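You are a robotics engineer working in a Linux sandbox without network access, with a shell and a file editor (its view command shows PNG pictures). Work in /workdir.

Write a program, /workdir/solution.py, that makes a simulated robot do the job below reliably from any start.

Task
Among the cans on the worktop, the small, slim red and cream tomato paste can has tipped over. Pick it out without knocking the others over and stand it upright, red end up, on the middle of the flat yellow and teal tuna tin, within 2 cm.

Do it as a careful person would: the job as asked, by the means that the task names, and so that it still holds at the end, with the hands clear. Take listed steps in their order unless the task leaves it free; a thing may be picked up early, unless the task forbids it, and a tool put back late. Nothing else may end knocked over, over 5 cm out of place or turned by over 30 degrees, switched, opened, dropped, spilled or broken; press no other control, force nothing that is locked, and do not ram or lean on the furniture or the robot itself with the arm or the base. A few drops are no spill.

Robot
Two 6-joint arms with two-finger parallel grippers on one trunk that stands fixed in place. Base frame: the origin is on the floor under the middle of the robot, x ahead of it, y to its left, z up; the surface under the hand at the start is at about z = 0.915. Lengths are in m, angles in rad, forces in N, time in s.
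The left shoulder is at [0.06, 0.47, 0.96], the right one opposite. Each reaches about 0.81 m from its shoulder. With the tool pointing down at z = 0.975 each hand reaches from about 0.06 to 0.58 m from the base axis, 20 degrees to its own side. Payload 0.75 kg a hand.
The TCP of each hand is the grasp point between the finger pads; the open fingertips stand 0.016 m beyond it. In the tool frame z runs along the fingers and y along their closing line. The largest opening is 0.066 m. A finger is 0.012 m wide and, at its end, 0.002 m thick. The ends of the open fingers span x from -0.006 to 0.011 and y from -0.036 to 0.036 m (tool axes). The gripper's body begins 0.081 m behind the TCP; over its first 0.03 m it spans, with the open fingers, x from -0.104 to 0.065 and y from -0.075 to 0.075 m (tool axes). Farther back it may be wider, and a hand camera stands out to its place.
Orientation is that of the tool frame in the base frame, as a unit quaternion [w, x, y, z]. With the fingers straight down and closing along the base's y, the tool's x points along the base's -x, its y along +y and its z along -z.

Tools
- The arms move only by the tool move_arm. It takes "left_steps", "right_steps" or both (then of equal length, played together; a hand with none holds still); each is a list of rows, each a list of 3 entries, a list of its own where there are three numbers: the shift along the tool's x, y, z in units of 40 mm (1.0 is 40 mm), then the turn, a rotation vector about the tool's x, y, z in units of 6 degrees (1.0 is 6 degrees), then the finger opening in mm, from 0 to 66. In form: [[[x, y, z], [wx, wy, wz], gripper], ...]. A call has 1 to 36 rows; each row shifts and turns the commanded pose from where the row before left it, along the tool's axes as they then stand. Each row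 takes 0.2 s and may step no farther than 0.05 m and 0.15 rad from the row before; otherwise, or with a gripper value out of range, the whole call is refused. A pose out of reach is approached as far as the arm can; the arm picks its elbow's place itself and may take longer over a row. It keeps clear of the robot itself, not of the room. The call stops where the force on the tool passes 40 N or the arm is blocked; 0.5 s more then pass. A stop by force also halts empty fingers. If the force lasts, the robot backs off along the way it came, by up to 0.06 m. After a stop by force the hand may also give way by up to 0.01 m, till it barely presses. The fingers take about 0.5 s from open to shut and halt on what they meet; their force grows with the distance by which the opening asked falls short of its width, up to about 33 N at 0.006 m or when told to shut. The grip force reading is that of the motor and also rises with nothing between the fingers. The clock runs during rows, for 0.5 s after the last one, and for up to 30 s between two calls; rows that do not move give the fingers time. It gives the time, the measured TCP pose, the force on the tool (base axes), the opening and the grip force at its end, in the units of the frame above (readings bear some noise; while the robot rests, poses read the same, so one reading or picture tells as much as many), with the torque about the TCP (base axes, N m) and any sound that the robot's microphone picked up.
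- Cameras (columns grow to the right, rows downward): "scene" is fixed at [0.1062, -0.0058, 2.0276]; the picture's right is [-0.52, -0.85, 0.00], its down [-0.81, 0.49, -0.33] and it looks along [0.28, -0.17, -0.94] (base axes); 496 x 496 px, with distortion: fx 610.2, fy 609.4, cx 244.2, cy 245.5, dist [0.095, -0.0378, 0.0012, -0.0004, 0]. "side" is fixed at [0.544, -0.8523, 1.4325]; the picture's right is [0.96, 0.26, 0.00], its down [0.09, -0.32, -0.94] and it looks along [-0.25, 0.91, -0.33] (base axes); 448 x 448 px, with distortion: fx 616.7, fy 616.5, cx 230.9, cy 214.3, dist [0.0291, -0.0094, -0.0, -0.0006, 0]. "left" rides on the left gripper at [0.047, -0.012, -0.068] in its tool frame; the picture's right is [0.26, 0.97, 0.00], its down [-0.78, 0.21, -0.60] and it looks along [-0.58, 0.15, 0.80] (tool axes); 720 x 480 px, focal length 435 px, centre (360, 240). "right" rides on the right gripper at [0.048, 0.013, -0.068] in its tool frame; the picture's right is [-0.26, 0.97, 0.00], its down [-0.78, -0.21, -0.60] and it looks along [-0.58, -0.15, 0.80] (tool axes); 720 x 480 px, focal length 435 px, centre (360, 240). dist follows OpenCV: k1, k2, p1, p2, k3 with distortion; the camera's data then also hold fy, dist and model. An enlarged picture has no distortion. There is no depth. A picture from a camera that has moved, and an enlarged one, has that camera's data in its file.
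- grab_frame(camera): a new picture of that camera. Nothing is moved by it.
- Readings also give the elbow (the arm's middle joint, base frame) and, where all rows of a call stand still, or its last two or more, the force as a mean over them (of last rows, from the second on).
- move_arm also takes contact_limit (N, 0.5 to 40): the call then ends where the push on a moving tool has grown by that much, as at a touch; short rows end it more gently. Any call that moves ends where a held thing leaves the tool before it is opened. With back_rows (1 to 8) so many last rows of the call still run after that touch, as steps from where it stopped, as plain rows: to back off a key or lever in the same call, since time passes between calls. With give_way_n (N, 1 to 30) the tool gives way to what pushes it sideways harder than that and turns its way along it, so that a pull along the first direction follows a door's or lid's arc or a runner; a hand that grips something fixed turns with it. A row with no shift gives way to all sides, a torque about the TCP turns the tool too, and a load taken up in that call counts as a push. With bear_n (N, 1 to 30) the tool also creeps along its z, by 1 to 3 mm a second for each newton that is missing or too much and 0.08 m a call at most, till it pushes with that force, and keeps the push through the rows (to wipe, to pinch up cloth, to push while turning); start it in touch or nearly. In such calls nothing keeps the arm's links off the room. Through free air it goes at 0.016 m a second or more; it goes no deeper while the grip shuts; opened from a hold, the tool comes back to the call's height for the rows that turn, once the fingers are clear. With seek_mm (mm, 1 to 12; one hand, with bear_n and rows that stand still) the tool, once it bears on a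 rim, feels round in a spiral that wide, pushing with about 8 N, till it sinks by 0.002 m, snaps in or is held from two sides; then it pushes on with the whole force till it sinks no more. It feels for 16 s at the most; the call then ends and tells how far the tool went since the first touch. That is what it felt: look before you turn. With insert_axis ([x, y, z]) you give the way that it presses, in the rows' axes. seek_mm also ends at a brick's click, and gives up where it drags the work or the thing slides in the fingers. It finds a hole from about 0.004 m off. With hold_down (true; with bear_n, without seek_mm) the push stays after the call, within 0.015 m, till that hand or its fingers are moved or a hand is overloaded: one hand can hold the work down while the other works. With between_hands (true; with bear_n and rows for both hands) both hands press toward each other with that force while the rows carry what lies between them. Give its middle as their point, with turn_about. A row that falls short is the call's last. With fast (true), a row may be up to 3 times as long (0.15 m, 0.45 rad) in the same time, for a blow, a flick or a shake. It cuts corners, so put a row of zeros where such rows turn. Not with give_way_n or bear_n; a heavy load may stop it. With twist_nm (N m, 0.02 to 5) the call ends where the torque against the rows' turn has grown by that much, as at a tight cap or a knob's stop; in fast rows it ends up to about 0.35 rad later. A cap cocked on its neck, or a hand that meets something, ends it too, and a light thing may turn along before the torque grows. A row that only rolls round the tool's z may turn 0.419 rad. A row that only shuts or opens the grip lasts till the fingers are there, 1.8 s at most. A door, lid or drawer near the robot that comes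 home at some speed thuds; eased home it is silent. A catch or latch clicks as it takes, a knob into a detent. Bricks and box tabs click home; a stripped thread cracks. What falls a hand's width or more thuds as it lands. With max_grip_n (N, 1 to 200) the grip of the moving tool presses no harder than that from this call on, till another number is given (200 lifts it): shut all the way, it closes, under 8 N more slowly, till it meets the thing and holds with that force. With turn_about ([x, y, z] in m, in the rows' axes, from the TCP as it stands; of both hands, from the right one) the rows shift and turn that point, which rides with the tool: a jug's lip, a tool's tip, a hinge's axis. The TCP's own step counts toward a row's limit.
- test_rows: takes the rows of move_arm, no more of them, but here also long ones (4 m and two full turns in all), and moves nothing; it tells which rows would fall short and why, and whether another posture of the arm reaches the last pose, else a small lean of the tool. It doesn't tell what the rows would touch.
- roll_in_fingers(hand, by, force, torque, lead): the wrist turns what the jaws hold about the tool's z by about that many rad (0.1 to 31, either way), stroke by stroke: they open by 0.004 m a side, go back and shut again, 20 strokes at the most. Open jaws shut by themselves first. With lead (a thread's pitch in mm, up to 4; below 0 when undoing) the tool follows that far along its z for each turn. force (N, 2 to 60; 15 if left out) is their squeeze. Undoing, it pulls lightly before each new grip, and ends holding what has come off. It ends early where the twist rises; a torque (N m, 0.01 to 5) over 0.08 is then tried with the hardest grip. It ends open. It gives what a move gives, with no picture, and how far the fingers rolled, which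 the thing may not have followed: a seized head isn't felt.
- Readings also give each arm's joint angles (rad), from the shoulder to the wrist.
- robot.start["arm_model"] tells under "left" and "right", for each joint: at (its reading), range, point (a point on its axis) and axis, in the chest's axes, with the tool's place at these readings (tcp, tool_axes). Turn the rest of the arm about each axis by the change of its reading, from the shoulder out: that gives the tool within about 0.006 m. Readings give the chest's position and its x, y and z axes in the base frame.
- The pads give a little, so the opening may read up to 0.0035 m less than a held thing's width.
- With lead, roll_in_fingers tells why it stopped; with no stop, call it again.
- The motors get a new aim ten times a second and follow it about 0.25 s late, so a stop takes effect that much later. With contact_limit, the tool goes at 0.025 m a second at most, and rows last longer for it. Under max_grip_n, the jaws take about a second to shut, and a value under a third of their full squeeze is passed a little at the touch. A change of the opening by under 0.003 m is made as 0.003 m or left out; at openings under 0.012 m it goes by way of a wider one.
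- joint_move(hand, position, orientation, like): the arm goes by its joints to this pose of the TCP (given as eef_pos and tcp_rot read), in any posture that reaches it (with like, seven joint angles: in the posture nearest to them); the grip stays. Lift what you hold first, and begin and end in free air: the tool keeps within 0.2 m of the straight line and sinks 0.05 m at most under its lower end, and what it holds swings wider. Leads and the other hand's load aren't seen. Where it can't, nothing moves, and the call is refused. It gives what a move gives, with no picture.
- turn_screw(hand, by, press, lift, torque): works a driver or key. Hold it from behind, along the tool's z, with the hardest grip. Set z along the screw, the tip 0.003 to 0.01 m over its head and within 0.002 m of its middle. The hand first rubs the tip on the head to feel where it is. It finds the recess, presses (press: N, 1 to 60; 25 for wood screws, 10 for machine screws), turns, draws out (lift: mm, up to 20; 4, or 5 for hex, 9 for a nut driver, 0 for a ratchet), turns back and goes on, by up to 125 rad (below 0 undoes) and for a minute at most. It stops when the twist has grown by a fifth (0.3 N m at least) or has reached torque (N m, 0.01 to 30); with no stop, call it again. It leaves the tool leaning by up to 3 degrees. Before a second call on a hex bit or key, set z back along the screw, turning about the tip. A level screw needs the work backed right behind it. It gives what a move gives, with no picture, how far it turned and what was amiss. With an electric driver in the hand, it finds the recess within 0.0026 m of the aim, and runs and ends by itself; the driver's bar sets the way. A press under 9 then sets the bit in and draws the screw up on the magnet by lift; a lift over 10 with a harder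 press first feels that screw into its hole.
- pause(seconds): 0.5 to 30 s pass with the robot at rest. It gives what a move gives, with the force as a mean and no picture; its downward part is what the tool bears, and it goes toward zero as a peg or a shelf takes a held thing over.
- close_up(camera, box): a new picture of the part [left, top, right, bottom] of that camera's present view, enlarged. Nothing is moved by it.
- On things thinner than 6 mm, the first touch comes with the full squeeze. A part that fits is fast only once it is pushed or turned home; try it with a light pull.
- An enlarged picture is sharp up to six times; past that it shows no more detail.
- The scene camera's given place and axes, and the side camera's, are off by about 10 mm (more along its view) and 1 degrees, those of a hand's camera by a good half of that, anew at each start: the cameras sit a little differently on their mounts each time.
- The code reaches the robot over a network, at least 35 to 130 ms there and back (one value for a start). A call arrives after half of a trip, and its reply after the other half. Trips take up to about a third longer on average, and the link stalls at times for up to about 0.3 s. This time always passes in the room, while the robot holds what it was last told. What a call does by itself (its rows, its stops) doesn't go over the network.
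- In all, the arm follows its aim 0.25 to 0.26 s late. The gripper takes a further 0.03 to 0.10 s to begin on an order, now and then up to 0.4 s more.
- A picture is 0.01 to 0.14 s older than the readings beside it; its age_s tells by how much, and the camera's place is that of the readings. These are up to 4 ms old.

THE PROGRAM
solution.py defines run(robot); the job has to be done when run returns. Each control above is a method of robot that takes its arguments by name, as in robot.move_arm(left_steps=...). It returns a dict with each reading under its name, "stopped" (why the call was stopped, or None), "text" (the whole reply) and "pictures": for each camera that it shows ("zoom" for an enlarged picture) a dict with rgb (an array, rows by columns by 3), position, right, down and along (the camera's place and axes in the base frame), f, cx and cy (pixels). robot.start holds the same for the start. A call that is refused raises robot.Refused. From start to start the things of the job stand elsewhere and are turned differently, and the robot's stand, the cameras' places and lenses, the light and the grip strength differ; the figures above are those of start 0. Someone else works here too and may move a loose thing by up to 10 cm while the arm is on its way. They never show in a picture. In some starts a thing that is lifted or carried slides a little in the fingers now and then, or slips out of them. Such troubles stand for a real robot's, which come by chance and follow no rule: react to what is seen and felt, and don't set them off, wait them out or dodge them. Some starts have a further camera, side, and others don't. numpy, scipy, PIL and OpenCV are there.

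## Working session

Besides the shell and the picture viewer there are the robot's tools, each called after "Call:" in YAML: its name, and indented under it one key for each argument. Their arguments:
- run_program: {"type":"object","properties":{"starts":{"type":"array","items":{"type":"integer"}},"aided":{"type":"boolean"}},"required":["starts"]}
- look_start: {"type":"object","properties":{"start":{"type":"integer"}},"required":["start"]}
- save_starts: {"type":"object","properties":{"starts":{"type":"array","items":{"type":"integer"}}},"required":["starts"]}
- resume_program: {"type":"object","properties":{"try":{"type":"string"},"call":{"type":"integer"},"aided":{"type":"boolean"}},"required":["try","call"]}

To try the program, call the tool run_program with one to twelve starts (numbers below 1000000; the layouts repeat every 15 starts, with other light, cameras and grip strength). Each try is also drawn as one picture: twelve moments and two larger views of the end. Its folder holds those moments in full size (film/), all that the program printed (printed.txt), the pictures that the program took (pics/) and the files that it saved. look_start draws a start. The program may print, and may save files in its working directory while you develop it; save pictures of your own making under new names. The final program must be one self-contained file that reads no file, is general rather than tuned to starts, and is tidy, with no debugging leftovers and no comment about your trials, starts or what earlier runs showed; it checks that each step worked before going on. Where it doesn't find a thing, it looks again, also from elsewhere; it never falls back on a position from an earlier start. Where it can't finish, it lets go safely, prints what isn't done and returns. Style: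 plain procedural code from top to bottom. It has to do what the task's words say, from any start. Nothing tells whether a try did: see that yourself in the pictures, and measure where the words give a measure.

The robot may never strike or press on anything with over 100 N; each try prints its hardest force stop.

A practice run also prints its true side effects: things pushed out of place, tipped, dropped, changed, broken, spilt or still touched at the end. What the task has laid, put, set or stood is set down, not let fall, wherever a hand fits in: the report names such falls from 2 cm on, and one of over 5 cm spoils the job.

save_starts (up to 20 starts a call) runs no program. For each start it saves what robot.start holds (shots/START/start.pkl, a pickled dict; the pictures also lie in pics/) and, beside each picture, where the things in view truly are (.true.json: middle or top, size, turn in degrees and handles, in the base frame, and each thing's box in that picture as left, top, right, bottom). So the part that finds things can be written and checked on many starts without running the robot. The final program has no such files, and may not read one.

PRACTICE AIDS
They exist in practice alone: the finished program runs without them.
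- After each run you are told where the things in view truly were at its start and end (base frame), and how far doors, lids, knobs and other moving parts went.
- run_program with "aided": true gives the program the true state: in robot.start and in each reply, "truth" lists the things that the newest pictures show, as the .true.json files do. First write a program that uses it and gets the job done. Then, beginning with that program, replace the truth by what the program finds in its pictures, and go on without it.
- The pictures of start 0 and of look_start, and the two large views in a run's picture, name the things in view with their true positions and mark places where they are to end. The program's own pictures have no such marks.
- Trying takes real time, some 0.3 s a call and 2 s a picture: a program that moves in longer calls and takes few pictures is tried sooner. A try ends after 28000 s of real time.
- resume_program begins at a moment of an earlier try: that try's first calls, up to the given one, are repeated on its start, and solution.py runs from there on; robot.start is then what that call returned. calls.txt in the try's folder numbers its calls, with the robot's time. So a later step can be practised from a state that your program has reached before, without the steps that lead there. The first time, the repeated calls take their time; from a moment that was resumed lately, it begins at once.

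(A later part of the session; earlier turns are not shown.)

```bash
cd /workdir && cat src/30_plan.py
```

```text
# ---------------------------------------------------------------- planning

def lookup(grid, points):
    """Values of a worktop map below these points."""
    cells = np.round((points[..., :2] - MAP_LOW) / MAP_CELL).astype(int)
    return grid[np.clip(cells[..., 0], 0, grid.shape[0] - 1), np.clip(cells[..., 1], 0, grid.shape[1] - 1)]


def gaps(world, points):
    """Distances of points from the worktop, from the tin and from the tall things."""
    height = points[..., 2] - TABLE
    beside_tin = np.linalg.norm(points[..., :2] - world["tin"][:2], axis=-1) - TIN_R
    found = [height]
    for beside, above in ((beside_tin, height - TIN_H), (lookup(world["to_tall"], points), height - TALL)):
        outside = np.hypot(np.maximum(beside, 0), np.maximum(above, 0))
        found.append(outside + np.minimum(np.maximum(beside, above), 0))
    return np.stack(found, axis=-1)


def arm_balls(hand, path):
    """Centres (per posture) and radii of the balls that cover gripper and forearm."""
    places, axes, elbows = forward(hand, path)
    gripper = places[:, None] + GRIPPER_BALLS[:, :3] @ axes.transpose(0, 2, 1)
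    share = np.linspace(0, 1, 7)[:-1, None]
    forearm = elbows[:, None] * (1 - share) + gripper[:, -1:] * share
    return np.concatenate([gripper, forearm], axis=1), np.append(GRIPPER_BALLS[:, 3], [FOREARM_RADIUS] * 6)


def arm_clear(world, hand, path, margin):
    """Whether the arm can run along a path and keep this far from everything."""
    path = np.atleast_2d(path)
    if not in_range(path, PLAN_RANGE) or np.any(np.abs(np.diff(path, axis=0)) > 0.3):
        return False
    centres, radii = arm_balls(hand, path)
    room = gaps(world, centres) - radii[:, None]
    room[:, radii < 0.015, :2] += 0.6 * max(margin, 0)    # fingertips have to come near what the can rests on
    return bool(np.all(room > [max(0.6 * margin, 0.002), 0.7 * margin, margin]))


def load_clear(world, hand, path, held, margin):
    """Whether the held can keeps its distance; it may be near things only where it rests."""
    places, axes, _ = forward(hand, path)
    rims = np.vstack([ring(held["centre"] + along * CAN_H * held["axis"], held["axis"], CAN_R, 12)[0]
                      for along in (-0.5, 0.0, 0.5)])
    room = gaps(world, places[:, None] + rims @ axes.transpose(0, 2, 1)).min(axis=1)
    needed = np.full_like(room, margin)
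    for end in (0, -1):
        travel = np.linalg.norm(places - places[end], axis=1)[:, None]
        needed = np.minimum(needed, room[end] - 0.004 + 0.25 * travel)
    return bool(np.all(room >= needed))


def grasp_pose(can, grasp):
    """The TCP pose for a grasp: the fingers come along 'toward', leaning toward one end of the can."""
    end = grasp["end"] * can["axis"]
    toward = unit(grasp["toward"] - (grasp["toward"] @ end) * end)
    cos, sin = np.cos(grasp["lean"]), np.sin(grasp["lean"])
    x, z = -cos * end - sin * toward, cos * toward - sin * end
    place = can["centre"] + grasp["along"] * end + grasp["deep"] * toward
    return place, np.column_stack([x, np.cross(z, x), z])


def headings(hand, centre):
    """Level directions from which a hand may come to a place, the handiest first."""
    outward = np.arctan2(*(centre - SHOULDER[hand])[1::-1])
    return [level(outward + MIRROR[hand] * np.radians(a)) for a in (-35, -50, -20, 35, 0, 20, 50, -70, 70)]


def downward(can, roll):
    """The direction down onto a lying can, rolled about it by so many degrees."""
    return Rotation.from_rotvec(can["axis"] * roll, degrees=True).apply(-UP)


def handy_grasps(can, to_stand):
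    """Ways to take the can by its middle, the handiest first."""
    hands = sorted(HANDS, key=lambda hand: np.linalg.norm(can["centre"] - SHOULDER[hand]))
    if standing(can):
        end = np.sign(can["axis"][2])
        ways = [(hand, toward, end, lean) for lean in ((45, 55, 35) if to_stand else (30, 20))
                for hand in hands for toward in headings(hand, can["centre"])]
    else:
        leans = [(1, lean) for lean in (32, 38, 26, 21)]
        if not to_stand:
            leans = [(end, lean) for lean in (0, 15, 30, -15, -30) for end in (1, -1)]
        ways = [(hand, downward(can, roll), end, lean)
                for roll in (0, 10, -10) for end, lean in leans for hand in hands]
    return [dict(hand=hand, toward=toward, end=end, lean=np.radians(lean), along=0.008, deep=0.003)
            for hand, toward, end, lean in ways]


def all_grasps(can, to_stand):
    """The handy grasps and those for a can that is hemmed in: with the fingertips, off its middle, from any side."""
    if standing(can):
        ways = itertools.product((0.008, 0.022), (35, 55, 20, 70, 85), [np.sign(can["axis"][2])],
                                 [level(angle) for angle in np.radians(np.arange(0, 360, 15))], HANDS)
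    else:
        ways = itertools.product((0.008, 0.022, -0.018), (0, 20, -20, 40, 55), (1, -1),
                                 [downward(can, roll) for roll in (0, 15, -15, 25, -25)], HANDS)
    return handy_grasps(can, to_stand) + [
        dict(hand=hand, toward=toward, end=end, lean=np.radians(lean), along=along, deep=-0.005 * (lean < 60))
        for along, lean, end, toward, hand in ways]


def times_failed(world, grasp):
    return sum(other["hand"] == grasp["hand"] and other["toward"] @ grasp["toward"] > 0.95 for other in world["failed"])


def way_in(world, can, grasp, margin):
    """How a hand gets to a grasp or away from it: the step back and the posture for a first look."""
    hand = grasp["hand"]
    place, axes = grasp_pose(can, grasp)
    at_can = inverse(hand, place, axes)[0]
    if not arm_clear(world, hand, at_can, margin):
        return None
    for slant in (20, 10, 0):
        back = 0.06 * (np.sin(np.radians(slant)) * axes[:, 0] - np.cos(np.radians(slant)) * axes[:, 2])
        near = inverse(hand, place + back, axes)[0]
        if not arm_clear(world, hand, line(hand, near, at_can), margin):
            continue
        for pitch, distance in itertools.product((15, 25, 5, -15, -30), (0.15, 0.19)):
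            tipped = axes @ turn(1, [-np.radians(pitch)])[0]
            if standing(can):
                tipped = axes @ turn(1, [np.radians(pitch)])[0]
            far = inverse(hand, place + tipped @ np.array([0.30, 0, -0.95]) * distance, tipped)[0]
            if (arm_clear(world, hand, far, margin + 0.02)
                    and arm_clear(world, hand, line(hand, far, near), margin)):
                return dict(at_can=at_can, back=back, near=near, far=far)
    return None


def way_across(world, hand, start, end, held, margin, rises):
    """The lowest way found on which the can is carried between two postures, as a list of postures."""
    places, axes, _ = forward(hand, [start, end])
    inward = unit((SHOULDER[hand] - places[0]) * [1, 1, 0])
    backward = -axes[0][:, 2] * [1, 1, 0]
    onward = (places[1] - places[0]) * [1, 1, 0]
    berth = max(margin, LEAST_MARGIN)
    asides = [0.04 * backward, 0.03 * inward, 0 * UP, 0.1 * backward, 0.06 * inward, 0.3 * onward]
    for rise in rises:
        height = places[:, 2].max() + rise
        for aside in asides:
            tops = np.array([places[0] + aside, places[1]])
            tops[:, 2] = height
            postures = [start, *inverse(hand, tops, axes), end]
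            if in_range(np.array(postures), PLAN_RANGE):
                path = line_through(hand, postures)
                if arm_clear(world, hand, path, margin) and load_clear(world, hand, path, held, berth):
                    return postures
    return None


def plan_move(world, can, goal, care, known):
    """A whole pick-and-place from one pose of the can to another, or None. A held can keeps its grasp."""
    grasps, margin, rises = care
    key = (*can["centre"], standing(goal), margin)
    if "grasp" in can:
        known[key] = [(can["grasp"], dict(at_can=inverse(can["grasp"]["hand"], *grasp_pose(can, can["grasp"]))[0]))]
    elif key not in known:
        fresh = [grasp for grasp in grasps(can, standing(goal)) if times_failed(world, grasp) < 3]
        found = ((grasp, way_in(world, can, grasp, margin)) for grasp in fresh)
        known[key] = [(grasp, way) for grasp, way in found if way]
    for grasp, entry in known[key]:
        hand = grasp["hand"]
        place, axes = grasp_pose(can, grasp)
        held = dict(centre=(can["centre"] - place) @ axes, axis=can["axis"] @ axes)
        towards = headings(hand, goal["centre"]) if standing(goal) else [-UP]
        if standing(can) and standing(goal):
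            towards = sorted([grasp["toward"]] + towards, key=lambda toward: -toward @ grasp["toward"])[:3]
        for toward in towards:
            leave = way_in(world, goal, dict(grasp, toward=toward), max(margin, LEAST_MARGIN))
            across = leave and way_across(world, hand, entry["at_can"], leave["at_can"], held, margin, rises)
            if across:
                return dict(hand=hand, can=can, goal=goal, grasp=grasp, held=held,
                            entry=entry, across=across, leave=leave)
    return None


def free_spots(world, room):
    """Places on the bare worktop, well away from its edge, the nearest to can and tin first."""
    spots = np.array([[x, y, TABLE] for x in np.arange(0.25, 0.55, 0.025) for y in np.arange(-0.35, 0.35, 0.025)])
    to_tin = np.linalg.norm(spots[:, :2] - world["tin"][:2], axis=1)
    to_can = np.linalg.norm(spots[:, :2] - world["can"]["centre"][:2], axis=1)
    to_edge, to_things = lookup(world["to_edge"], spots), lookup(world["to_things"], spots)
    cost = to_can + 1.3 * to_tin - 1.5 * np.minimum(to_edge, 0.12) - np.minimum(to_things, 0.11)
    good = (to_edge > room + 0.035) & (to_things > room + 0.025) & (to_tin > TIN_R + room + 0.045)
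    return spots[good][np.argsort(cost[good])][:40]


def best_move(world, cares):
    """The pick-and-place that brings the job forward most: onto the tin, else upright, else into the open."""
    can, known = world["can"], {}
    on_tin = dict(centre=world["tin"] + UP * CAN_H / 2, axis=UP, on_tin=True)
    for care in cares if can["axis"][2] > 0.8 and "grasp" not in can else ():
        move = plan_move(world, can, on_tin, care, known)
        if move:
            return move
    for care in cares if can["axis"][2] > -0.8 else ():
        for spot in free_spots(world, CAN_R + max(care[1], LEAST_MARGIN)):
            stood = dict(centre=spot + UP * CAN_H / 2, axis=UP, on_tin=False)
            move = plan_move(world, can, stood, care, known)
            if move and plan_move(world, stood, on_tin, care, known):
                return move
    for care in cares:
        spots = free_spots(world, CAN_H / 2 + max(care[1], LEAST_MARGIN))
        for spot, angle in itertools.product(spots, (180, 135, 225)):
            laid = dict(centre=spot + UP * CAN_R, axis=level(np.radians(angle)), on_tin=False)
            move = plan_move(world, can, laid, care, known)
            if move:
                return move
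    return None


def choose_move(world):
    """The best move, with a handy grasp if there is one, carried low and with the widest berth to be had."""
    low, high = (0.028, 0.045, 0.065), (0.028, 0.045, 0.065, 0.10, 0.16)
    usual = [(0.025, low), (0.018, low), (0.012, low), (0.018, high), (0.012, high), (LEAST_MARGIN, high)]
    move = best_move(world, [(handy_grasps, margin, rises) for margin, rises in usual])
    for margin in (0.012, LEAST_MARGIN, 0.002, -0.003):    # the map draws things somewhat too large
        move = move or best_move(world, [(all_grasps, margin, high)])
    if not move:
        world["failed"].clear()
        raise Retry("there is no safe way to move the can")
    return move


def plan_anew(world, move, station, held):
    """The best way to set the can down on the worktop, after it has turned in the fingers at a station."""
    axes = station["tool"]
    offset, axis = -axes @ (held["centre"] * [1, 0, 1]), axes @ unit(held["axis"] * [1, 0, 1])
    end = move["grasp"]["end"] * axis
    lean = np.arctan2(-end @ axes[:, 2], -end @ axes[:, 0])
    toward = np.cos(lean) * axes[:, 2] - np.sin(lean) * axes[:, 0]
    grasp = dict(move["grasp"], toward=toward, lean=lean, along=offset @ end, deep=offset @ toward)
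    return choose_move(dict(world, can=dict(centre=station["planned"] - offset, axis=axis, grasp=grasp)))


def way_through_air(world, hand, start, end, can_places):
    """A path for the empty hand over all things, the can included: the lowest with room, else the roomiest."""
    cells = map_points(TABLE)[..., :2]
    to_cans = [np.linalg.norm(cells - place[:2], axis=-1) - CAN_H / 2 for place in can_places]
    world = dict(world, to_tall=np.min([world["to_tall"], *to_cans], axis=0))
    places, axes, _ = forward(hand, [start, end])
    inward, ways = unit((SHOULDER[hand] - places) * [1, 1, 0]), []
    for height, aside in itertools.product((1.08, 1.13, 1.19), (0.0, 0.04, -0.04)):
        rises = np.maximum(height - places[:, 2:], 0)
        tops = inverse(hand, places + rises * UP + aside * inward * (rises > 0), axes)
        path = np.vstack([line(hand, start, tops[0]), swing(*tops), line(hand, tops[1], end)])
        centres, radii = arm_balls(hand, path)
        room = (gaps(world, centres) - radii[:, None]).min(axis=2)
        lack = np.max(np.minimum(np.minimum(room[0], room[-1]) - 0.003, 0.045) - room)
        if not in_range(path, FULL_RANGE) or np.abs(np.diff(path, axis=0)).max() > 0.3:
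            lack += 0.03
        if lack <= 0:
            return path
        ways.append((lack, path))
    return min(ways, key=lambda way: way[0])[1]
```

```bash
cd /workdir && cat src/40_job.py
```

```text
# ---------------------------------------------------------------- the job

def hand_picture(robot, state, hand):
    return remounted(robot.grab_frame(camera=hand)["pictures"][hand], state[hand]["mount"])


def see_can(robot, state, hand, guess, aside, whole=False):
    """The can's pose as the hand's camera shows it near a guess; with all of it in view, which way round too."""
    for widen in (1.0, 1.4):
        picture = hand_picture(robot, state, hand)
        can = fit_can_near(picture, guess, widen * aside, 0.06)
        if can and whole and wrong_way_round(picture, can, guess):
            state["red_end"] = -guess["axis"] if standing(guess) else UP
            raise Retry("the can is the other way round")
        if can and can["axis"] @ guess["axis"] > 0.85 and np.linalg.norm(can["centre"] - guess["centre"]) < 2.6 * aside:
            return can
    raise Retry("the can is not where it was")


def see_held(robot, state, hand):
    """Bring the can's pose in the fingers up to date, and tell how far it has slid there."""
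    arm = state[hand]
    if not holding(arm):
        raise Retry("the can is not in the fingers")
    place, axes, held = arm["place"], arm["axes"], arm["held"]
    guess = dict(centre=place + axes @ held["centre"], axis=axes @ held["axis"], pinch=axes[:, 1])
    can = fit_can_held(hand_picture(robot, state, hand), guess, place)
    arm["held"] = dict(centre=(can["centre"] - place) @ axes, axis=can["axis"] @ axes)
    return np.linalg.norm(can["centre"] - guess["centre"])


def take_can(robot, state, move):
    """Close in on the can in steps, aiming anew from each, and grip it. Gives its pose as the arm reads it."""
    hand, entry, planned = move["hand"], move["entry"], grasp_pose(move["can"], move["grasp"])[1]
    can = see_can(robot, state, hand, move["can"], 0.022, whole=True)
    places, axes, _ = forward(hand, line(hand, entry["far"], entry["near"]))
    halfway = places[len(places) // 2] + can["centre"] - move["can"]["centre"]
    go_to(robot, state, hand, posture(hand, halfway, axes[len(axes) // 2]), 0.02)
    for share, aside, within in ((1.0, 0.009, 0.02), (0.6, 0.008, 0.002), (0.0, 0.005, 0.002)):
        can = see_can(robot, state, hand, can, aside)
        place, axes = grasp_pose(can, move["grasp"])
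        go_to(robot, state, hand, posture(hand, place + share * entry["back"], axes, planned), within)
    state[hand]["held"] = move["held"]
    set_grip(robot, state, hand, SHUT)
    see_held(robot, state, hand)
    return dict(can, tool=state[hand]["axes"], shift=can["centre"] - move["can"]["centre"], was=move["can"]["axis"])


def posture_for(state, hand, pose, height=0.0):
    """The posture, with nearly the pose's tool axes, in which the held can hangs this high over that pose."""
    held, tool = state[hand]["held"], pose["tool"]
    tilt = np.cross(tool @ held["axis"], pose["axis"])
    righted = Rotation.from_rotvec(tilt * MOST_TILT / max(np.linalg.norm(tilt), MOST_TILT)).as_matrix() @ tool
    height += half_height(righted @ held["axis"]) - half_height(pose["axis"])
    return posture(hand, pose["centre"] + height * UP - righted @ held["centre"], righted, tool)


def carry_to(robot, state, hand, pose):
    follow(robot, state, hand, line(hand, state[hand]["joints"], posture_for(state, hand, pose), 0.005))


def lower_to_touch(robot, state, hand, depth):
    """Go down in small steps till the hand stops following, then ease off. False if nothing is met."""
    arm = state[hand]
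    start, axes, aim, heights = arm["place"], arm["axes"], arm["joints"], []
    for sunk in np.arange(0.004, depth + 0.012, 0.004):
        before, aim = aim, posture(hand, start - sunk * UP, axes)
        follow(robot, state, hand, line(hand, before, aim))
        heights.append(arm["place"][2])
        behind = heights[-1] - (start[2] - sunk)
        if behind > 0.014 or (behind > 0.007 and len(heights) > 2 and heights[-3] - heights[-1] < 0.0015):
            send_rows(robot, state, hand, [[((behind - 0.002) * axes[2] / 0.04).tolist(), [0, 0, 0], arm["grip"]]])
            return True
    return False


def touch_down(robot, state, hand, pose, leeway):
    """Lower the held can to a pose, where it has to meet its support within the leeway."""
    go_to(robot, state, hand, posture_for(state, hand, pose, HOVER))
    if not lower_to_touch(robot, state, hand, HOVER + leeway):
        raise Retry("nothing bears the can")


def release(robot, state, hand, back):
    set_grip(robot, state, hand, OPEN)
    go_to(robot, state, hand, posture(hand, state[hand]["place"] + back, state[hand]["axes"]), 0.008)


def stations(move, origin, tool):
    """The can's poses on its way, as the arm will read them: lifted, halfway, over the goal and at the goal.

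    The fixed cameras and the arm's readings disagree by about the same shift and tilt all along the way.
    """
    hand, held, (_, lifted, over, down) = move["hand"], move["held"], move["across"]
    across, poses = line(hand, lifted, over), []
    for place, axes, _ in zip(*forward(hand, [lifted, across[int(0.45 * len(across))], over, down])):
        axis = origin["axis"] if axes @ held["axis"] @ origin["was"] > 0.999 else axes @ held["axis"]
        centre = place + origin["shift"] + axes @ held["centre"]
        poses.append(dict(centre=centre, axis=axis, tool=axes if poses else tool, planned=place))
    return poses


def deliver(robot, state, world, move, origin, passed):
    """Carry the can by a move's stations till it rests at the goal. False if it turns in the fingers before."""
    hand, arm, on_tin = move["hand"], state[move["hand"]], move["goal"]["on_tin"]
    *way, goal = stations(move, origin, arm["axes"])
    for station in way:
        carry_to(robot, state, hand, station)
        passed.append(station)
        slid = see_held(robot, state, hand)
        if arm["held"]["axis"] @ move["held"]["axis"] < np.cos(1.3 * MOST_TILT):
            return False
        if slid > 0.012 and len(passed) == 1:
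            raise Retry("the can has slid in the fingers")
        if slid > 0.005:
            carry_to(robot, state, hand, station)
    if on_tin:
        check_tin_below(robot, world, dict(way[-1], centre=way[-1]["centre"] - origin["shift"]))
    touch_down(robot, state, hand, goal, 0.014 if on_tin else 0.03)
    see_held(robot, state, hand)
    if arm["axes"] @ arm["held"]["axis"] @ goal["axis"] < np.cos(1.5 * MOST_TILT):
        carry_to(robot, state, hand, way[-1])
        return False
    return True


def move_can(robot, state, world, move):
    """One pick-and-place. If the grip or the goal turns out not to be as it should, the can is put back."""
    hand, arm, entry = move["hand"], state[move["hand"]], move["entry"]
    state["can_trust"] = 0.0
    follow(robot, state, hand, way_through_air(world, hand, arm["joints"], entry["far"], [move["can"]["centre"]]), 0.03)
    check_nothing_moved(robot, world)
    origin, passed = take_can(robot, state, move), []
    try:
        check_nothing_moved(robot, world)
        while not deliver(robot, state, world, move, origin, passed):
            if len(passed) > 8:
                raise Retry("the can keeps turning in the fingers")
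            move = plan_anew(world, move, passed[-1], arm["held"])
    except Retry:
        if holding(arm):
            for station in passed[::-1]:
                carry_to(robot, state, hand, station)
                see_held(robot, state, hand)
            touch_down(robot, state, hand, origin, 0.03)
            release(robot, state, hand, entry["back"])
        raise
    release(robot, state, hand, move["leave"]["back"])
    state.update(can_at=move["goal"]["centre"], red_end=UP)
    far, axes, _ = forward(hand, move["leave"]["far"])
    follow(robot, state, hand, line(hand, arm["joints"], posture(hand, far[0] + origin["shift"], axes[0])))
    see_can(robot, state, hand, dict(move["goal"], centre=move["goal"]["centre"] + origin["shift"]), 0.015, whole=True)
    state["can_trust"] = 0.35


def let_go(robot, state, hand):
    """Set down whatever is still between the shut fingers, and open them."""
    arm = state[hand]
    set_grip(robot, state, hand, SHUT)
    if arm["width"] > 0.01:
        centre, axis = (arm["axes"] @ arm["held"][part] for part in ("centre", "axis"))
        lower_to_touch(robot, state, hand, (arm["place"] + centre)[2] - half_height(axis) - TABLE + HOVER)
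    set_grip(robot, state, hand, OPEN)


def park(robot, state, world):
    """Take the hands back to where they began, empty and open."""
    for hand in HANDS:
        arm = state[hand]
        if arm["grip"] == SHUT:
            let_go(robot, state, hand)
        if np.abs(arm["joints"] - arm["home"]).max() > 0.1:
            path = swing(arm["joints"], arm["home"])
            if world:
                path = way_through_air(world, hand, arm["joints"], arm["home"], [state["can_at"], arm["place"]])
            follow(robot, state, hand, path, 0.03)


def off_centre(world):
    """How far the can stands from the tin's middle; infinite unless it stands on the tin, red end up."""
    can = world["can"]
    return np.linalg.norm(can["centre"][:2] - world["tin"][:2]) if can["on_tin"] and can["axis"][2] > 0.8 else np.inf


def run(robot):
    state = {hand: dict(sense=np.zeros(6), grip=OPEN) for hand in HANDS}
    state.update(can_at=np.full(3, np.inf), can_trust=0.0, tin_at=np.full(3, np.inf), red_end=UP, failed=[])
    take_readings(state, robot.start)
    for hand in HANDS:
        state[hand].update(home=state[hand]["joints"], mount=find_mount(robot.start["pictures"][hand], state[hand]))

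    world = None
    for attempts_left in range(ATTEMPTS, -1, -1):
        try:
            park(robot, state, world)
            world = survey(robot, state)
            if off_centre(world) < (0.011 if attempts_left else 0.017):
                print(f"Done: the can stands on the tin, red end up, {off_centre(world) * 1000:.0f} mm off its middle.")
                return
            if attempts_left:
                move = choose_move(world)
                state["failed"].append(move["grasp"])    # counts as failed until it has worked
                move_can(robot, state, world, move)
                state["failed"].clear()
        except (Retry, robot.Refused) as trouble:
            print(f"Starting over: {trouble}.")
    print("Not done: the can does not stand red end up on the middle of the tin.")
```

```bash
cd /workdir && cat src/20_see.py
```

```text
# ---------------------------------------------------------------- seeing: pictures and fits

def camera_axes(picture):
    return np.array([picture["right"], picture["down"], picture["along"]])


def to_pixels(picture, seen):
    """Pixels of points that are given in the camera's own frame."""
    return seen[..., :2] / np.maximum(seen[..., 2:], 0.005) * picture["f"] + [picture["cx"] - 0.5, picture["cy"] - 0.5]


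def project(picture, points):
    return to_pixels(picture, (points - picture["position"]) @ camera_axes(picture).T)


def at_height(picture, points, height):
    """Points moved along their lines of sight to this height."""
    sight = points - picture["position"]
    return picture["position"] + sight * (height - picture["position"][2]) / sight[..., 2:]


def sample(image, pixels):
    """An image's values at pixels; zero outside it."""
    rows = np.clip(pixels, -9, 9999).astype(np.float32).reshape(len(pixels), -1, 2)
    values = cv2.remap(image, rows, None, cv2.INTER_LINEAR, borderValue=0)
    return values.reshape(pixels.shape[:-1] + image.shape[2:])


def blurred(image, sigma):
    return cv2.GaussianBlur(image.astype(np.float32), (0, 0), sigma)


def red_map(picture):
    """1 where the picture has the red of the can's label, 0 elsewhere."""
    r, g, b = cv2.split(blurred(picture["rgb"], 0.7))
    redness = (r - np.maximum(g, b) - np.abs(g - b - 0.07 * r)) / (r + 8)
    return np.clip((redness - 0.28) / 0.22, 0, 1)


def edge_map(picture, sigma, hidden=None):
    """Per pixel: the edges' doubled direction, scaled by their clearness, and whether it is in view."""
    image = blurred(np.log(picture["rgb"] + 25.0), 0.8)
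    dx, dy = (cv2.Sobel(image, cv2.CV_32F, *order, scale=1 / 8) for order in ((1, 0), (0, 1)))
    xx, yy, xy = (blurred(np.mean(a * b, axis=2), sigma) for a, b in ((dx, dx), (dy, dy), (dx, dy)))
    strength = xx + yy
    in_view = np.ones_like(xx) if hidden is None else 1 - hidden.astype(np.float32)
    scale = in_view / (strength + blurred(strength, 2 * sigma + 1) + 0.012 ** 2)
    return np.dstack([(xx - yy) * scale, 2 * xy * scale, in_view])


def skin(picture, centres, axes, radii, heights, shares):
    """Pixels of points on cylinders. Shares from -1 to 1 go round the side in view, 1 to 3 round the back."""
    frame = camera_axes(picture).T
    centres, axes = (centres - picture["position"]) @ frame, np.broadcast_to(axes, centres.shape) @ frame
    front = np.sum(centres * axes, axis=1, keepdims=True) * axes - centres + 1e-9
    half = np.arccos(np.minimum(radii / np.linalg.norm(front, axis=1, keepdims=True), 1))
    angles = np.where(shares <= 1, shares * half, half + (shares - 1) * (np.pi - half))
    parts = np.stack(np.broadcast_arrays(radii * np.cos(angles), radii * np.sin(angles), heights), axis=-1)
    return to_pixels(picture, centres[:, None] + parts @ np.stack([unit(front), np.cross(axes, unit(front)), axes], 1))


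def outline_score(picture, edges, centres, axes, radius, length, count=24):
    """How well edges back the rims, sides, label line and lid beads of a tin can at these poses."""
    run = np.linspace(-1, 1, count)
    curves = [(1, 1, run), (1, -1, run), (1, LABEL_LINE, run), (1, run, -1), (1, run, 1)]
    on_lid = [(1, 1, run + 2)] + [(bead, 1, 2 * run + 1) for bead in LID_BEADS]
    radii, heights, shares = np.array([np.broadcast_arrays(*curve) for curve in curves + on_lid]).transpose(1, 0, 2)
    rise = np.sum((picture["position"] - centres) * axes, axis=1)[:, None, None] / (length / 2)
    lid = np.arange(len(radii))[:, None] >= len(curves)
    heights = np.where(lid, np.sign(rise), heights).reshape(len(centres), -1)
    pixels = skin(picture, centres, axes, radius * radii.ravel(), heights * length / 2, shares.ravel())
    pixels = pixels.reshape(len(centres), -1, count, 2)
    dx, dy = np.moveaxis(np.gradient(pixels, axis=2), -1, 0)
    span = np.hypot(dx, dy) + 1e-6
    a, b, in_view = np.moveaxis(sample(edges, pixels), -1, 0)
    weight = span * np.where(lid, np.abs(rise) > 1, 1)
    backed = np.sum(weight * (a * (dy ** 2 - dx ** 2) - b * 2 * dx * dy) / span ** 2, axis=(1, 2))
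    return 2 * backed / np.sum(weight * (0.85 * in_view + 0.15), axis=(1, 2))


def band_score(picture, red, centres, axes):
    """How well red fills the can's red band at these poses, and ends at its border."""
    (low, high), gap = RED_BAND, 0.002
    across, along = np.sin(np.linspace(-1.4, 1.4, 11)), np.linspace(low + gap, high - gap, 6)
    across = np.arcsin(across * 0.95) / (np.pi / 2)
    inside = [(CAN_R, height, across) for height in along]
    outside = [(CAN_R, height, across) for height in (low - 3 * gap, high + gap)]
    outside += [(CAN_R + gap, np.linspace(low, high, 11), side) for side in (-1, 1)]
    points = np.array([np.broadcast_arrays(*row) for row in inside + outside]).transpose(1, 0, 2).reshape(3, -1)
    values = sample(red, skin(picture, centres, axes, *points)).reshape(len(centres), -1, 11, 2)
    means = [np.mean(part[..., 0], axis=(1, 2)) / (0.85 * np.mean(part[..., 1], axis=(1, 2)) + 0.15)
             for part in (values[:, :len(inside)], values[:, len(inside):])]
    return means[0] - means[1]


def band_gaps(picture, sights, centres, axes):
    """How far lines of sight pass outside (above zero) or inside the border of the can's red band."""
    origin = picture["position"] - centres
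    rise, slope = np.sum(origin * axes, axis=1, keepdims=True), axes @ sights.T
    front, flat = origin - rise * axes, 1.001 - slope ** 2
    nearest = -(front @ sights.T) / flat
    miss = np.sqrt(np.maximum(np.sum(front ** 2, axis=1, keepdims=True) - nearest ** 2 * flat, 0))
    height = rise + slope * (nearest - np.sqrt(np.maximum(CAN_R ** 2 - miss ** 2, 0) / flat))
    return np.maximum(miss - CAN_R, np.maximum(RED_BAND[0] - height, height - RED_BAND[1]) * np.sqrt(flat))


def red_border(picture, guess, reach):
    """Lines of sight to the borders of the red patches that lie within reach of a guessed red band."""
    width = int(0.0012 * picture["f"] / np.linalg.norm(guess["centre"] - picture["position"]) / 2) * 2 + 1
    red = cv2.morphologyEx((red_map(picture) > 0.5).astype(np.uint8), cv2.MORPH_OPEN, np.ones((max(width, 3),) * 2))
    borders = cv2.findContours(red, cv2.RETR_EXTERNAL, cv2.CHAIN_APPROX_NONE)[0]
    pixels = np.vstack([np.zeros((0, 2))] + [border[:, 0] for border in borders if len(border) > 12 * width])
    pixels = pixels[np.all((pixels > 2) & (pixels < np.array(red.shape[::-1]) - 3), axis=1)]
    seen = (pixels + 0.5 - [picture["cx"], picture["cy"]]) / picture["f"]
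    sights = unit(np.column_stack([seen, np.ones(len(seen))]) @ camera_axes(picture))
    sights = sights[band_gaps(picture, sights, guess["centre"][None], guess["axis"][None])[0] < reach]
    return sights[::len(sights) // 300 + 1]


def border_score(picture, sights, slack, centres, axes):
    """The share of the red border that lies on the band's border, less what sticks out of the band."""
    gaps = band_gaps(picture, sights, centres, axes) / slack
    return np.sum(1 / (1 + gaps ** 2) - np.clip(gaps / 3 - 0.3, 0, 1), axis=1) / max(len(sights), 1)


def tin_scorer(picture, sigma, hidden=None):
    edges = edge_map(picture, sigma, hidden)
    return lambda centres, axes: outline_score(picture, edges, centres, axes, TIN_R, TIN_H)


def can_scorer(picture, sigma, hidden=None):
    edges = edge_map(picture, sigma, hidden)
    red = np.dstack([blurred(red_map(picture), sigma) * edges[..., 2], edges[..., 2]])
    return lambda centres, axes: (outline_score(picture, edges, centres, axes, CAN_R, CAN_H)
                                  + band_score(picture, red, centres, axes))


def near_can_scorer(picture, sigma, sights, distance):
    edges, slack = edge_map(picture, sigma), max(sigma * distance / picture["f"], 0.0005)
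    return lambda centres, axes: (0.3 * outline_score(picture, edges, centres, axes, CAN_R, CAN_H)
                                  + border_score(picture, sights, slack, centres, axes))


def climb(scores, size, rounds=8, count=300):
    """The best point for a series of ever finer scores, sought round zero by the cross-entropy method."""
    random = np.random.default_rng(0)
    best, mean, spread = np.zeros(size), np.zeros(size), np.eye(size)
    for score in scores:
        for _ in range(rounds):
            tries = np.vstack([best, random.multivariate_normal(mean, spread, count)])
            values = score(tries) - 0.004 * np.sum(tries ** 2, axis=1)
            elite = tries[np.argsort(-values)[:count // 10]]
            best, steps = elite[0], elite - mean
            mean, spread = elite.mean(axis=0), 0.3 * spread + 0.7 * steps.T @ steps / len(steps)
    return best, score(best[None])[0]


def fit_pose(picture, scorer, guess, aside, depth, tilt, **options):
    """A cylinder's best pose near a guess; the numbers say how far off that may be (m, m, rad).

    A guess that is pinched between the fingers has hardly any play along their closing line.
    """
    sight, pinch = guess["centre"] - picture["position"], guess.get("pinch", np.zeros(3))
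    play = np.eye(3) - 0.92 * np.outer(pinch, pinch)
    shifts = np.vstack([ring(0, unit(sight), aside, 4)[0][:2], unit(sight) * depth]) @ play
    tips = ring(0, guess["axis"], tilt, 4)[0][:2] @ play

    def poses(tries):
        return guess["centre"] + tries[:, :3] @ shifts, unit(guess["axis"] + tries[:, 3:] @ tips)

    coarse = max(0.3 * aside * picture["f"] / np.linalg.norm(sight), 2.0)
    scores = [scorer(picture, sigma, **options) for sigma in np.geomspace(coarse, 1.2, 4)]
    best, score = climb([lambda tries, score=score: score(*poses(tries)) for score in scores], 5)
    centres, axes = poses(best[None])
    return dict(centre=centres[0], axis=axes[0], score=score)


def fit_can_near(picture, guess, aside, tilt):
    """The can's pose in a hand camera's picture, by its whole look and then by the border of its red; or None."""
    rough = fit_pose(picture, can_scorer, guess, aside, aside, tilt)
    fine = fit_pose(picture, near_can_scorer, dict(guess, centre=rough["centre"]), 0.006, 0.015, 1.3 * tilt,
                    sights=red_border(picture, rough, 0.015),
                    distance=np.linalg.norm(rough["centre"] - picture["position"]))
    look = can_scorer(picture, 2.0)(fine["centre"][None], fine["axis"][None])[0]
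    return dict(fine, score=fine["score"] + look) if fine["score"] > 0.3 and look > 0.95 else None


def fit_can_held(picture, guess, grip):
    """The can's pose between the fingers: near the guess, else wherever it has slid and turned about the grip."""
    can = fit_can_near(picture, guess, 0.012, 0.1)
    can = can or fit_pose(picture, can_scorer, guess, 0.005, 0.005, 0.05)    # the label may show little red
    if can["score"] > 1.0 and can["axis"] @ guess["axis"] > np.cos(MOST_TILT):
        return can
    score, pinch, poses = can_scorer(picture, 8), guess["pinch"], []
    along, deep = np.mgrid[-0.044:0.045:0.004, -0.02:0.021:0.004].reshape(2, -1, 1)
    for angle in np.arange(-96, 97, 8):
        axis = Rotation.from_rotvec(angle * pinch, degrees=True).apply(guess["axis"])
        offsets = along * axis + deep * np.cross(axis, pinch) + ((guess["centre"] - grip) @ pinch) * pinch
        centres = grip + offsets[offsets @ picture["along"] > -0.012]
        scores = score(centres, axis[None])
        poses.append(dict(guess, centre=centres[np.argmax(scores)], axis=axis, score=scores.max()))
    likeliest = sorted(poses, key=lambda pose: pose["score"])[-4:]
    likeliest.append(dict(guess, centre=can["centre"], axis=can["axis"]))
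    return max((fit_pose(picture, can_scorer, pose, 0.005, 0.005, 0.07) for pose in likeliest),
               key=lambda pose: pose["score"])


def wrong_way_round(picture, can, guess):
    """Whether the mirrored pose both matches the outline better and is nearer to where the can should be."""
    poses = (can, mirrored(can))
    centres, axes = (np.array([pose[part] for pose in poses]) for part in ("centre", "axis"))
    looks = outline_score(picture, edge_map(picture, 2.0), centres, axes, CAN_R, CAN_H)
    misses = np.abs(centres[:, 2] - guess["centre"][2])
    return looks[1] > looks[0] + 0.08 and (misses[1] < misses[0] or not standing(can))


def remounted(picture, mount):
    """A hand camera's picture with the camera where it really sits: shifted and turned in its own frame."""
    axes = camera_axes(picture)
    right, down, along = Rotation.from_rotvec(mount[3:]).as_matrix().T @ axes
    return dict(picture, position=picture["position"] + mount[:3] @ axes, right=right, down=down, along=along)


def find_mount(picture, arm):
    """How a hand camera sits on its mount, from where it sees the dark, open fingers."""
    lines = np.array([np.linspace(a, b, 16)[1:-1] for a, b in FINGER_EDGES])
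    lines = np.vstack([lines, lines[:, ::-1] * [1, -1, 1]]) @ arm["axes"].T + arm["place"]
    seen = (lines - picture["position"]) @ camera_axes(picture).T
    light = np.clip(np.mean(picture["rgb"], axis=2) / np.percentile(picture["rgb"], 80), 0.2, 0.6) / 0.4 - 0.5

    def score(tries, image, gap):
        mounts = (tries * MOUNT_PLAY)[:, None, None]
        shifted = seen - mounts[..., :3]
        pixels = to_pixels(picture, shifted - np.cross(mounts[..., 3:], shifted))
        outward = gap * unit(pixels[:, :, -1:] - pixels[:, :, :1])[..., ::-1] * [-1, 1]
        outer, inner = sample(image, pixels + outward), sample(image, pixels - outward)
        return np.mean((outer[..., 0] - inner[..., 0]) * outer[..., 1] * inner[..., 1], axis=(1, 2))

    images = {sigma: np.dstack([blurred(light, sigma), np.ones(light.shape, np.float32)]) for sigma in (24, 10, 4, 1.5)}
    return climb([partial(score, image=image, gap=sigma) for sigma, image in images.items()], 6)[0] * MOUNT_PLAY
```

```bash
cd /workdir && cat src/25_survey.py; cat dev/t_row.py; cat dev/two.sh; cat dev/loosen.py; cat build.sh; cat dev/sub.py
```

```text
# ---------------------------------------------------------------- seeing: the worktop

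def map_points(height):
    x, y = np.meshgrid(*(np.arange(low, high, MAP_CELL) for low, high in zip(MAP_LOW, MAP_HIGH)), indexing="ij")
    return np.stack([x, y, np.full_like(x, height)], axis=-1)


def disc(radius):
    return cv2.getStructuringElement(cv2.MORPH_ELLIPSE, (2 * int(round(radius)) + 1,) * 2)


def zoom(robot, camera, whole, centre, reach):
    """A close-up of what lies within reach of a point; 'whole' is a full picture from the same place."""
    size = np.array(whole["rgb"].shape[1::-1])
    half = np.clip(whole["f"] * reach / ((centre - whole["position"]) @ whole["along"]), 20, size.min() / 2)
    middle = np.clip(project(whole, centre), half, size - half)
    box = [int(value) for value in (*(middle - half), *(middle + half))]
    return robot.close_up(camera=camera, box=box)["pictures"]["zoom"]


def from_above(robot, centre=WORK_CENTRE, reach=0.42):
    return zoom(robot, "scene", robot.start["pictures"]["scene"], centre, reach)


def worktop_tone(picture):
    """The colour of the bare, lit worktop."""
    middle = ring(WORK_CENTRE, UP, np.random.default_rng(0).uniform(0, 0.2, (900, 1)), 900)[0]
    colours = sample(blurred(picture["rgb"], 0.9), project(picture, middle))
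    return np.median(colours[np.argsort(colours[:, 0])[400:800]], axis=0)


def worktop_masks(picture, tone):
    """The pixels of the worktop as a whole, and of all that is not bare worktop; shade and glare count as bare."""
    per_cm = 0.01 * picture["f"] / np.linalg.norm(WORK_CENTRE - picture["position"])
    rgb = cv2.GaussianBlur(picture["rgb"], (0, 0), 0.9)
    around = np.maximum(cv2.medianBlur(rgb, 2 * int(6 * per_cm) + 1), tone)
    glare = np.all(rgb >= around, axis=2)
    image = np.log((np.where(glare[..., None], around, rgb) + 10.0) / (tone + 10.0))
    light = image.mean(axis=2)
    tint = np.linalg.norm(image - light[..., None], axis=2)
    rough = np.abs(blurred(image, 0.6) - blurred(image, 2.0)).max(axis=2)
    plain = (tint < 0.08 - 0.08 * np.minimum(light, 0)) & (light > -1.15) & (rough < 0.03)
    labels, count = ndimage.label(cv2.morphologyEx(plain.astype(np.uint8), cv2.MORPH_OPEN, disc(0.5 * per_cm)))
    lit_area = np.bincount(labels[light > -0.3], minlength=count + 1)[1:] / per_cm ** 2
    top = cv2.convexHull(cv2.findNonZero((labels == 1 + np.argmax(lit_area)).astype(np.uint8)))
    things = cv2.morphologyEx(np.isin(labels, 1 + np.flatnonzero(lit_area > 30), invert=True).astype(np.uint8),
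                              cv2.MORPH_OPEN, disc(0.6 * per_cm))
    things |= cv2.dilate(things, disc(1.2 * per_cm)) & (rgb[..., 2] > around[..., 2] + 30)
    things = cv2.morphologyEx(things, cv2.MORPH_CLOSE, disc(0.6 * per_cm))
    return cv2.fillConvexPoly(np.zeros_like(things), top, 1), things


def distance_to(cells):
    """Distance from the marked cells of a map; below zero inside them."""
    return (ndimage.distance_transform_edt(~cells) - ndimage.distance_transform_edt(cells)) * MAP_CELL


def covered(mask, picture, height):
    """The map's cells that, raised to this height, fall on a picture's mask."""
    return sample(mask.astype(np.float32), project(picture, map_points(height))) > 0.5


def worktop_maps(picture, top, things, can, tin):
    """Maps of the distance to the worktop's edge, to anything on it and to anything tall but can and tin."""
    cells, worktop = map_points(TABLE)[..., :2], covered(top, picture, TABLE)
    offset = cells - can["centre"][:2]
    from_can = np.linalg.norm(offset, axis=-1) - CAN_R
    if not standing(can):
        along = unit(can["axis"][:2])
        from_can = np.maximum(np.abs(offset @ along) - CAN_H / 2, np.abs(offset @ (along[::-1] * [1, -1])) - CAN_R)
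    others = (np.maximum.accumulate(worktop, axis=0) & (from_can > 0.008)
              & (np.linalg.norm(cells - tin[:2], axis=-1) > TIN_R + 0.008))
    layers = np.array([covered(things, picture, TABLE + height) for height in np.linspace(0.005, 0.09, 9)])
    maps = dict(to_edge=distance_to(~worktop))
    for name, marked, least in (("to_things", layers[0], 0.008), ("to_tall", layers.mean(axis=0) > 0.8, 0.017)):
        solid = cv2.morphologyEx((marked & others).astype(np.uint8), cv2.MORPH_OPEN, disc(least / MAP_CELL))
        maps[name] = distance_to(solid > 0)
    return maps


def trust(hints, centres):
    """What is added to the score of poses near places where the thing has just been seen."""
    return sum(weight * (np.linalg.norm((centres - place)[..., :2], axis=-1) < 0.05) for place, weight in hints)


def likely_poses(score, spots, axes, count, hints=()):
    """The best poses on a grid of spots and axes, no two alike: one for each hint, and so many more."""
    if not len(spots):
        return []
    parts = np.array_split(spots, len(spots) // 2000 + 1)
    scores = np.array([np.concatenate([score(part, axis[None]) for part in parts]) for axis in axes])
    best, which, poses = scores.max(axis=0), scores.argmax(axis=0), []
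    for allowed in [trust([hint], spots) > 0 for hint in hints] + [True] * count:
        at = np.argmax(best * allowed)
        if np.max(best * allowed) > 0:
            poses.append(dict(centre=spots[at], axis=axes[which[at]], score=best[at]))
            best[np.linalg.norm(spots - spots[at], axis=1) < 0.03] = 0
    return poses


def likely_cans(picture, worktop, hints):
    score = can_scorer(picture, 1.2)
    near_red = distance_to(covered(red_map(picture), picture, TABLE + CAN_R)) < 0.02
    upright = map_points(TABLE + CAN_H / 2)[::2, ::2][worktop[::2, ::2]]
    lying = map_points(TABLE + CAN_R)[::2, ::2][(worktop & near_red)[::2, ::2]]
    return (likely_poses(score, upright, [UP], 7, hints)
            + likely_poses(score, lying, [level(angle) for angle in np.radians(np.arange(0, 360, 15))], 2))


def likely_tins(picture, worktop, hints, can):
    spots = map_points(TABLE + TIN_H / 2)[::2, ::2][worktop[::2, ::2]]
    return likely_poses(tin_scorer(picture, 1.2, hidden_by(picture, can, 0.002)), spots, [UP], 6, hints)


def hidden_by(picture, can, margin):
    """The pixels that the can covers, and those within a margin of it."""
    rims = [ring(can["centre"] + end * (CAN_H / 2 + margin) * can["axis"], can["axis"], CAN_R + margin, 24)[0]
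            for end in (-1, 1)]
    corners = cv2.convexHull(project(picture, np.vstack(rims)).astype(np.int32))
    return cv2.fillConvexPoly(np.zeros(picture["rgb"].shape[:2], np.uint8), corners, 1)


def fit_can(picture, guess):
    """The can's pose in a close-up, whichever way round fits better."""
    other, tilt = (dict(guess, axis=-guess["axis"]), 0.012) if standing(guess) else (mirrored(guess), 0.05)
    return max((fit_pose(picture, can_scorer, pose, 0.005, 0.025, tilt) for pose in (guess, other)),
               key=lambda pose: pose["score"])


def fit_tin(picture, guess, can):
    """The tin's pose in a close-up. A wide lid adds to the score, and so does teal low on the side."""
    tin = fit_pose(picture, tin_scorer, guess, 0.004, 0.02, 0.015, hidden=hidden_by(picture, can, 0.002))
    image, centre, axis = blurred(picture["rgb"], 0.7), tin["centre"], tin["axis"]
    heights, shares = np.repeat(np.linspace(-0.4, -0.12, 4) * TIN_H, 15), np.tile(np.linspace(-0.7, 0.7, 15), 4)
    side = sample(image, skin(picture, centre[None], axis[None], TIN_R, heights, shares))[0]
    lid = sample(image, project(picture, ring(centre + axis * TIN_H / 2, axis, 0.85 * TIN_R, 40)[0]))
    r, g, b = np.transpose(side / (np.median(lid, axis=0) + 1))
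    teal, nearer = np.mean((b > 1.2 * r) & (b > 1.04 * g)), centre[2] - guess["centre"][2]
    return dict(tin, score=tin["score"] + min(teal, 0.2) + 2 * min(nearer, 0.03))


def best_match(robot, camera, whole, guesses, hints, fit, sure):
    """The guess that stands up best to a close look, refined."""
    best = dict(centre=np.zeros(3), axis=UP, score=0.0)
    for guess in sorted(guesses, key=lambda guess: -guess["score"] - trust(hints, guess["centre"])):
        pose = fit(zoom(robot, camera, whole, guess["centre"], 0.09), guess)
        sunk = guess["centre"][2] - pose["centre"][2]    # a smaller look-alike fits only below the worktop
        pose["score"] += trust(hints, guess["centre"]) - 6 * max(sunk - 0.02, 0)
        best = max(best, pose, key=lambda pose: pose["score"])
        if best["score"] > sure:
            break
    return best


def find_can_and_tin(robot, camera, whole, picture, worktop, can_hints=(), tin_hints=()):
    """The best matches for can and tin in a picture, which is a part of the camera's whole view."""
    can = best_match(robot, camera, whole, likely_cans(picture, worktop, can_hints), can_hints, fit_can, 1.35)
    tins = likely_tins(picture, worktop, tin_hints, can)
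    return can, best_match(robot, camera, whole, tins, tin_hints, partial(fit_tin, can=can), 0.95)


def look_from(robot, state, camera, aim, worktop):
    """Search round a point with the side camera, or with a hand's camera from high above the things."""
    if camera not in HANDS:
        whole = robot.start["pictures"][camera]
        return find_can_and_tin(robot, camera, whole, zoom(robot, camera, whole, aim, 0.35), worktop)
    arm = state[camera]
    place = arm["place"] * [1, 0.6, 1] + 0.06 * UP
    sight = unit(aim - place)
    side = unit(np.cross(UP, sight))
    axes = np.column_stack([np.cross(side, sight), side, sight]) @ turn(1, [0.5])[0]
    follow(robot, state, camera, swing(arm["joints"], posture(camera, place, axes)), 0.03)
    picture = robot.grab_frame(camera=camera)["pictures"][camera]
    found = find_can_and_tin(robot, camera, picture, picture, worktop)
    follow(robot, state, camera, swing(arm["joints"], arm["home"]), 0.03)
    return found


def at_rest(picture, can, tin, red_end):
    """The can's pose and the middle of the tin's lid, each brought to the height at which it has to rest.

    Little of a standing can's label shows from above, so the hand cameras' word on its red end holds.
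    """
    lid = at_height(picture, tin["centre"] + tin["axis"] * TIN_H / 2, TABLE + TIN_H)
    axis = red_end if standing(can) else unit(can["axis"] * [1, 1, abs(can["axis"][2]) > 0.25])
    rise = half_height(axis)
    on_tin = np.linalg.norm(at_height(picture, can["centre"], lid[2] + rise)[:2] - lid[:2]) < TIN_R
    centre = at_height(picture, can["centre"], (lid[2] if on_tin else TABLE) + rise)
    return dict(centre=centre, axis=axis, on_tin=on_tin), lid


def survey(robot, state):
    """Where can, tin and everything else are now, as the overhead camera shows them.

    If it is not sure of can or tin, the other cameras in turn look for them and give it hints.
    """
    can_hints, tin_hints = [(state["can_at"], state["can_trust"])], [(state["tin_at"], 0.15)]
    helpers = [("side", WORK_CENTRE)] if "side" in robot.start["pictures"] else []
    helpers += [(hand, WORK_CENTRE - [nearer, 0, 0]) for nearer in (0.0, 0.15) for hand in HANDS]
    for helper in helpers + [None]:
        overview = from_above(robot)
        tone = worktop_tone(overview)
        top, things = worktop_masks(overview, tone)
        worktop = distance_to(covered(top, overview, TABLE)) < 0.02
        can, tin = find_can_and_tin(robot, "scene", robot.start["pictures"]["scene"], overview, worktop,
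                                    can_hints, tin_hints)
        if can["score"] > 0.9 and tin["score"] > 0.6:
            can, tin = at_rest(overview, can, tin, state["red_end"])
            state.update(can_at=can["centre"], tin_at=tin)
            maps = worktop_maps(overview, top, things, can, tin)
            return dict(maps, can=can, tin=tin, tone=tone, rgb=overview["rgb"], failed=state["failed"])
        if helper:
            found = look_from(robot, state, *helper, worktop)
            for pose, hints, least in zip(found, (can_hints, tin_hints), (1.15, 0.8)):
                if pose["score"] > least:
                    hints.append((pose["centre"], 0.35))
    raise Retry("the can and the tin are not both to be seen")


def check_nothing_moved(robot, world):
    """Bare worktop where the tin or a tall thing stood means that someone has moved it."""
    overview, cells = from_above(robot), map_points(TABLE)[..., :2]
    taken = (world["to_tall"] < -0.008) | (np.linalg.norm(cells - world["tin"][:2], axis=-1) < TIN_R - 0.008)
    taken &= np.linalg.norm(cells - WORK_CENTRE[:2], axis=-1) < 0.33
    changed = blurred(np.abs(blurred(overview["rgb"], 1) - blurred(world["rgb"], 1)).max(axis=2), 3) > 12
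    bare = worktop_masks(overview, world["tone"])[1] == 0
    vacated = taken & covered(bare & changed, overview, TABLE + TIN_H)
    if vacated.any() and distance_to(vacated).min() < -0.009:
        raise Retry("something on the worktop has been moved")


def check_tin_below(robot, world, can):
    """The hand hides much of the tin, so look for one that shows beside the place where it was."""
    picture, centre = from_above(robot, world["tin"], 0.17), world["tin"] - UP * TIN_H / 2
    light = blurred(picture["rgb"].mean(axis=2), 1.5)
    arm = cv2.dilate((light < 0.45 * np.percentile(light, 85)).astype(np.uint8), disc(5))
    score = tin_scorer(picture, 1.5, arm | hidden_by(picture, can, 0.01))
    spots = map_points(centre[2])
    away = np.linalg.norm(spots - centre, axis=-1)
    beside = likely_poses(score, spots[(away > 0.012) & (away < 0.11) & (world["to_tall"] > 0.03)], [UP], 1)
    if beside and beside[0]["score"] > max(0.45, score(centre[None], UP[None])[0]):
        raise Retry("the tin has been moved")


exec(open('/workdir/dev/lib.py').read())
import pickle,collections,os
if not os.path.exists('/tmp/row.pkl'):
    W={};C=[];rng=np.random.default_rng(0)
    for f in sorted(glob.glob('runs/015_*/log.pkl')+glob.glob('runs/02[1-3]_*/log.pkl')):
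        w=[e['world'] for e in pickle.load(open(f,'rb')) if 'world' in e][0]
        w={k:(v.astype(float) if k.startswith('to_') else v) for k,v in w.items() if k!='rgb'}; n=f[5:-8]; W[n]=w; k=0
        while k<3:
            ax=level(np.radians(rng.choice([90,270])+rng.uniform(-35,35))); c=w['can']['centre']+[-0.03,rng.uniform(-0.12,0.05),0]; d=level(np.arctan2(ax[1],ax[0])-np.sign(ax[1])*np.pi/2)
            def room(c):
                p=c+np.outer(np.linspace(-1,1,9),ax)*0.04+np.array([-1,0,1])[:,None,None]*d*0.025
                return min(lookup(w['to_tall'],p).min(),np.linalg.norm((p-w['tin'])[...,:2],axis=-1).min()-TIN_R)
            if room(c)<0.005: continue
            for _ in range(40):
                if room(c)>0.002: c=c+d*0.002
            C.append((n,dict(centre=c,axis=ax,on_tin=False))); k+=1
    pickle.dump((W,C),open('/tmp/row.pkl','wb'))
W,C=pickle.load(open('/tmp/row.pkl','rb')); res=collections.Counter()
_bm=best_move; tier=[0]
def best_move(w,cares):
    tier[0]=cares[0][1]; return _bm(w,cares)
for i,(n,can) in list(enumerate(C))[int(sys.argv[1])::2]:
    t=time.process_time()
    try: m=choose_move(dict(W[n],can=can,failed=[])); r=tier[0]
    except Retry: r='NONE'
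    t=time.process_time()-t; res[r]+=1
    if r=='NONE' or t>10: print(i,n,r,'%.1fs'%t,can['centre'].round(3),int(np.degrees(np.arctan2(*can['axis'][1::-1]))),flush=True)
print(res)
#!/bin/bash
cd /workdir; timeout 550 python3 $1 0 ${@:2} > /tmp/p0.txt 2>&1 & sleep ${W:-0}; timeout 550 python3 $1 1 ${@:2} > /tmp/p1.txt 2>&1; wait; cat /tmp/p0.txt /tmp/p1.txt


# ======== dev: loosen the grip once so that the can pivots
_sh=see_held; _c=dict(n=0,done=0); _rs=np.random.default_rng(); _at=int(_rs.integers(1,3))
_hg=handy_grasps
def handy_grasps(can,to_stand):
    g=_hg(can,to_stand)
    return [dict(x,along=0.018) for x in g] if not _c['done'] and not standing(can) else g
_tc=take_can
def take_can(*a):
    _c['n']=0; return _tc(*a)
def see_held(robot,state,h):
    if _c['n']==_at and _c['done']<1 and holding(state[h]):
        _c['done']+=1; h0=state[h]['held']['axis']
        for f in np.arange(51.5,56,0.3):
            take_readings(state,robot.move_arm(**{h+'_steps':[[[0,0,0],[0,0,0],float(f)]]*3+[[[0,0,0],[0,0,0],0]]*2}))
            _sh(robot,state,h); a=np.degrees(np.arccos(min(1,state[h]['held']['axis']@h0)))
            say('PRINT loosened at',_at,'open %.1f'%f,'pivot %.0f'%a)
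            if a>25: break
    _c['n']+=1
    return _sh(robot,state,h)
#!/bin/bash
# build.sh [dev files...]: solution.py = src/*.py + dev files
cd /workdir; cat src/*.py "$@" > solution.py; python3 -c "import ast;ast.parse(open('solution.py').read())" && wc -l solution.py
def sub(p,*pairs):
    s=open(p).read()
    for a,b in pairs:
        assert a in s,(p,a)
        s=s.replace(a,b)
    open(p,'w').write(s)
def between(p,a,b,new):
    s=open(p).read(); i=s.index(a); j=s.index(b,i) if b else len(s)
    open(p,'w').write(s[:i]+new+s[j:])
```

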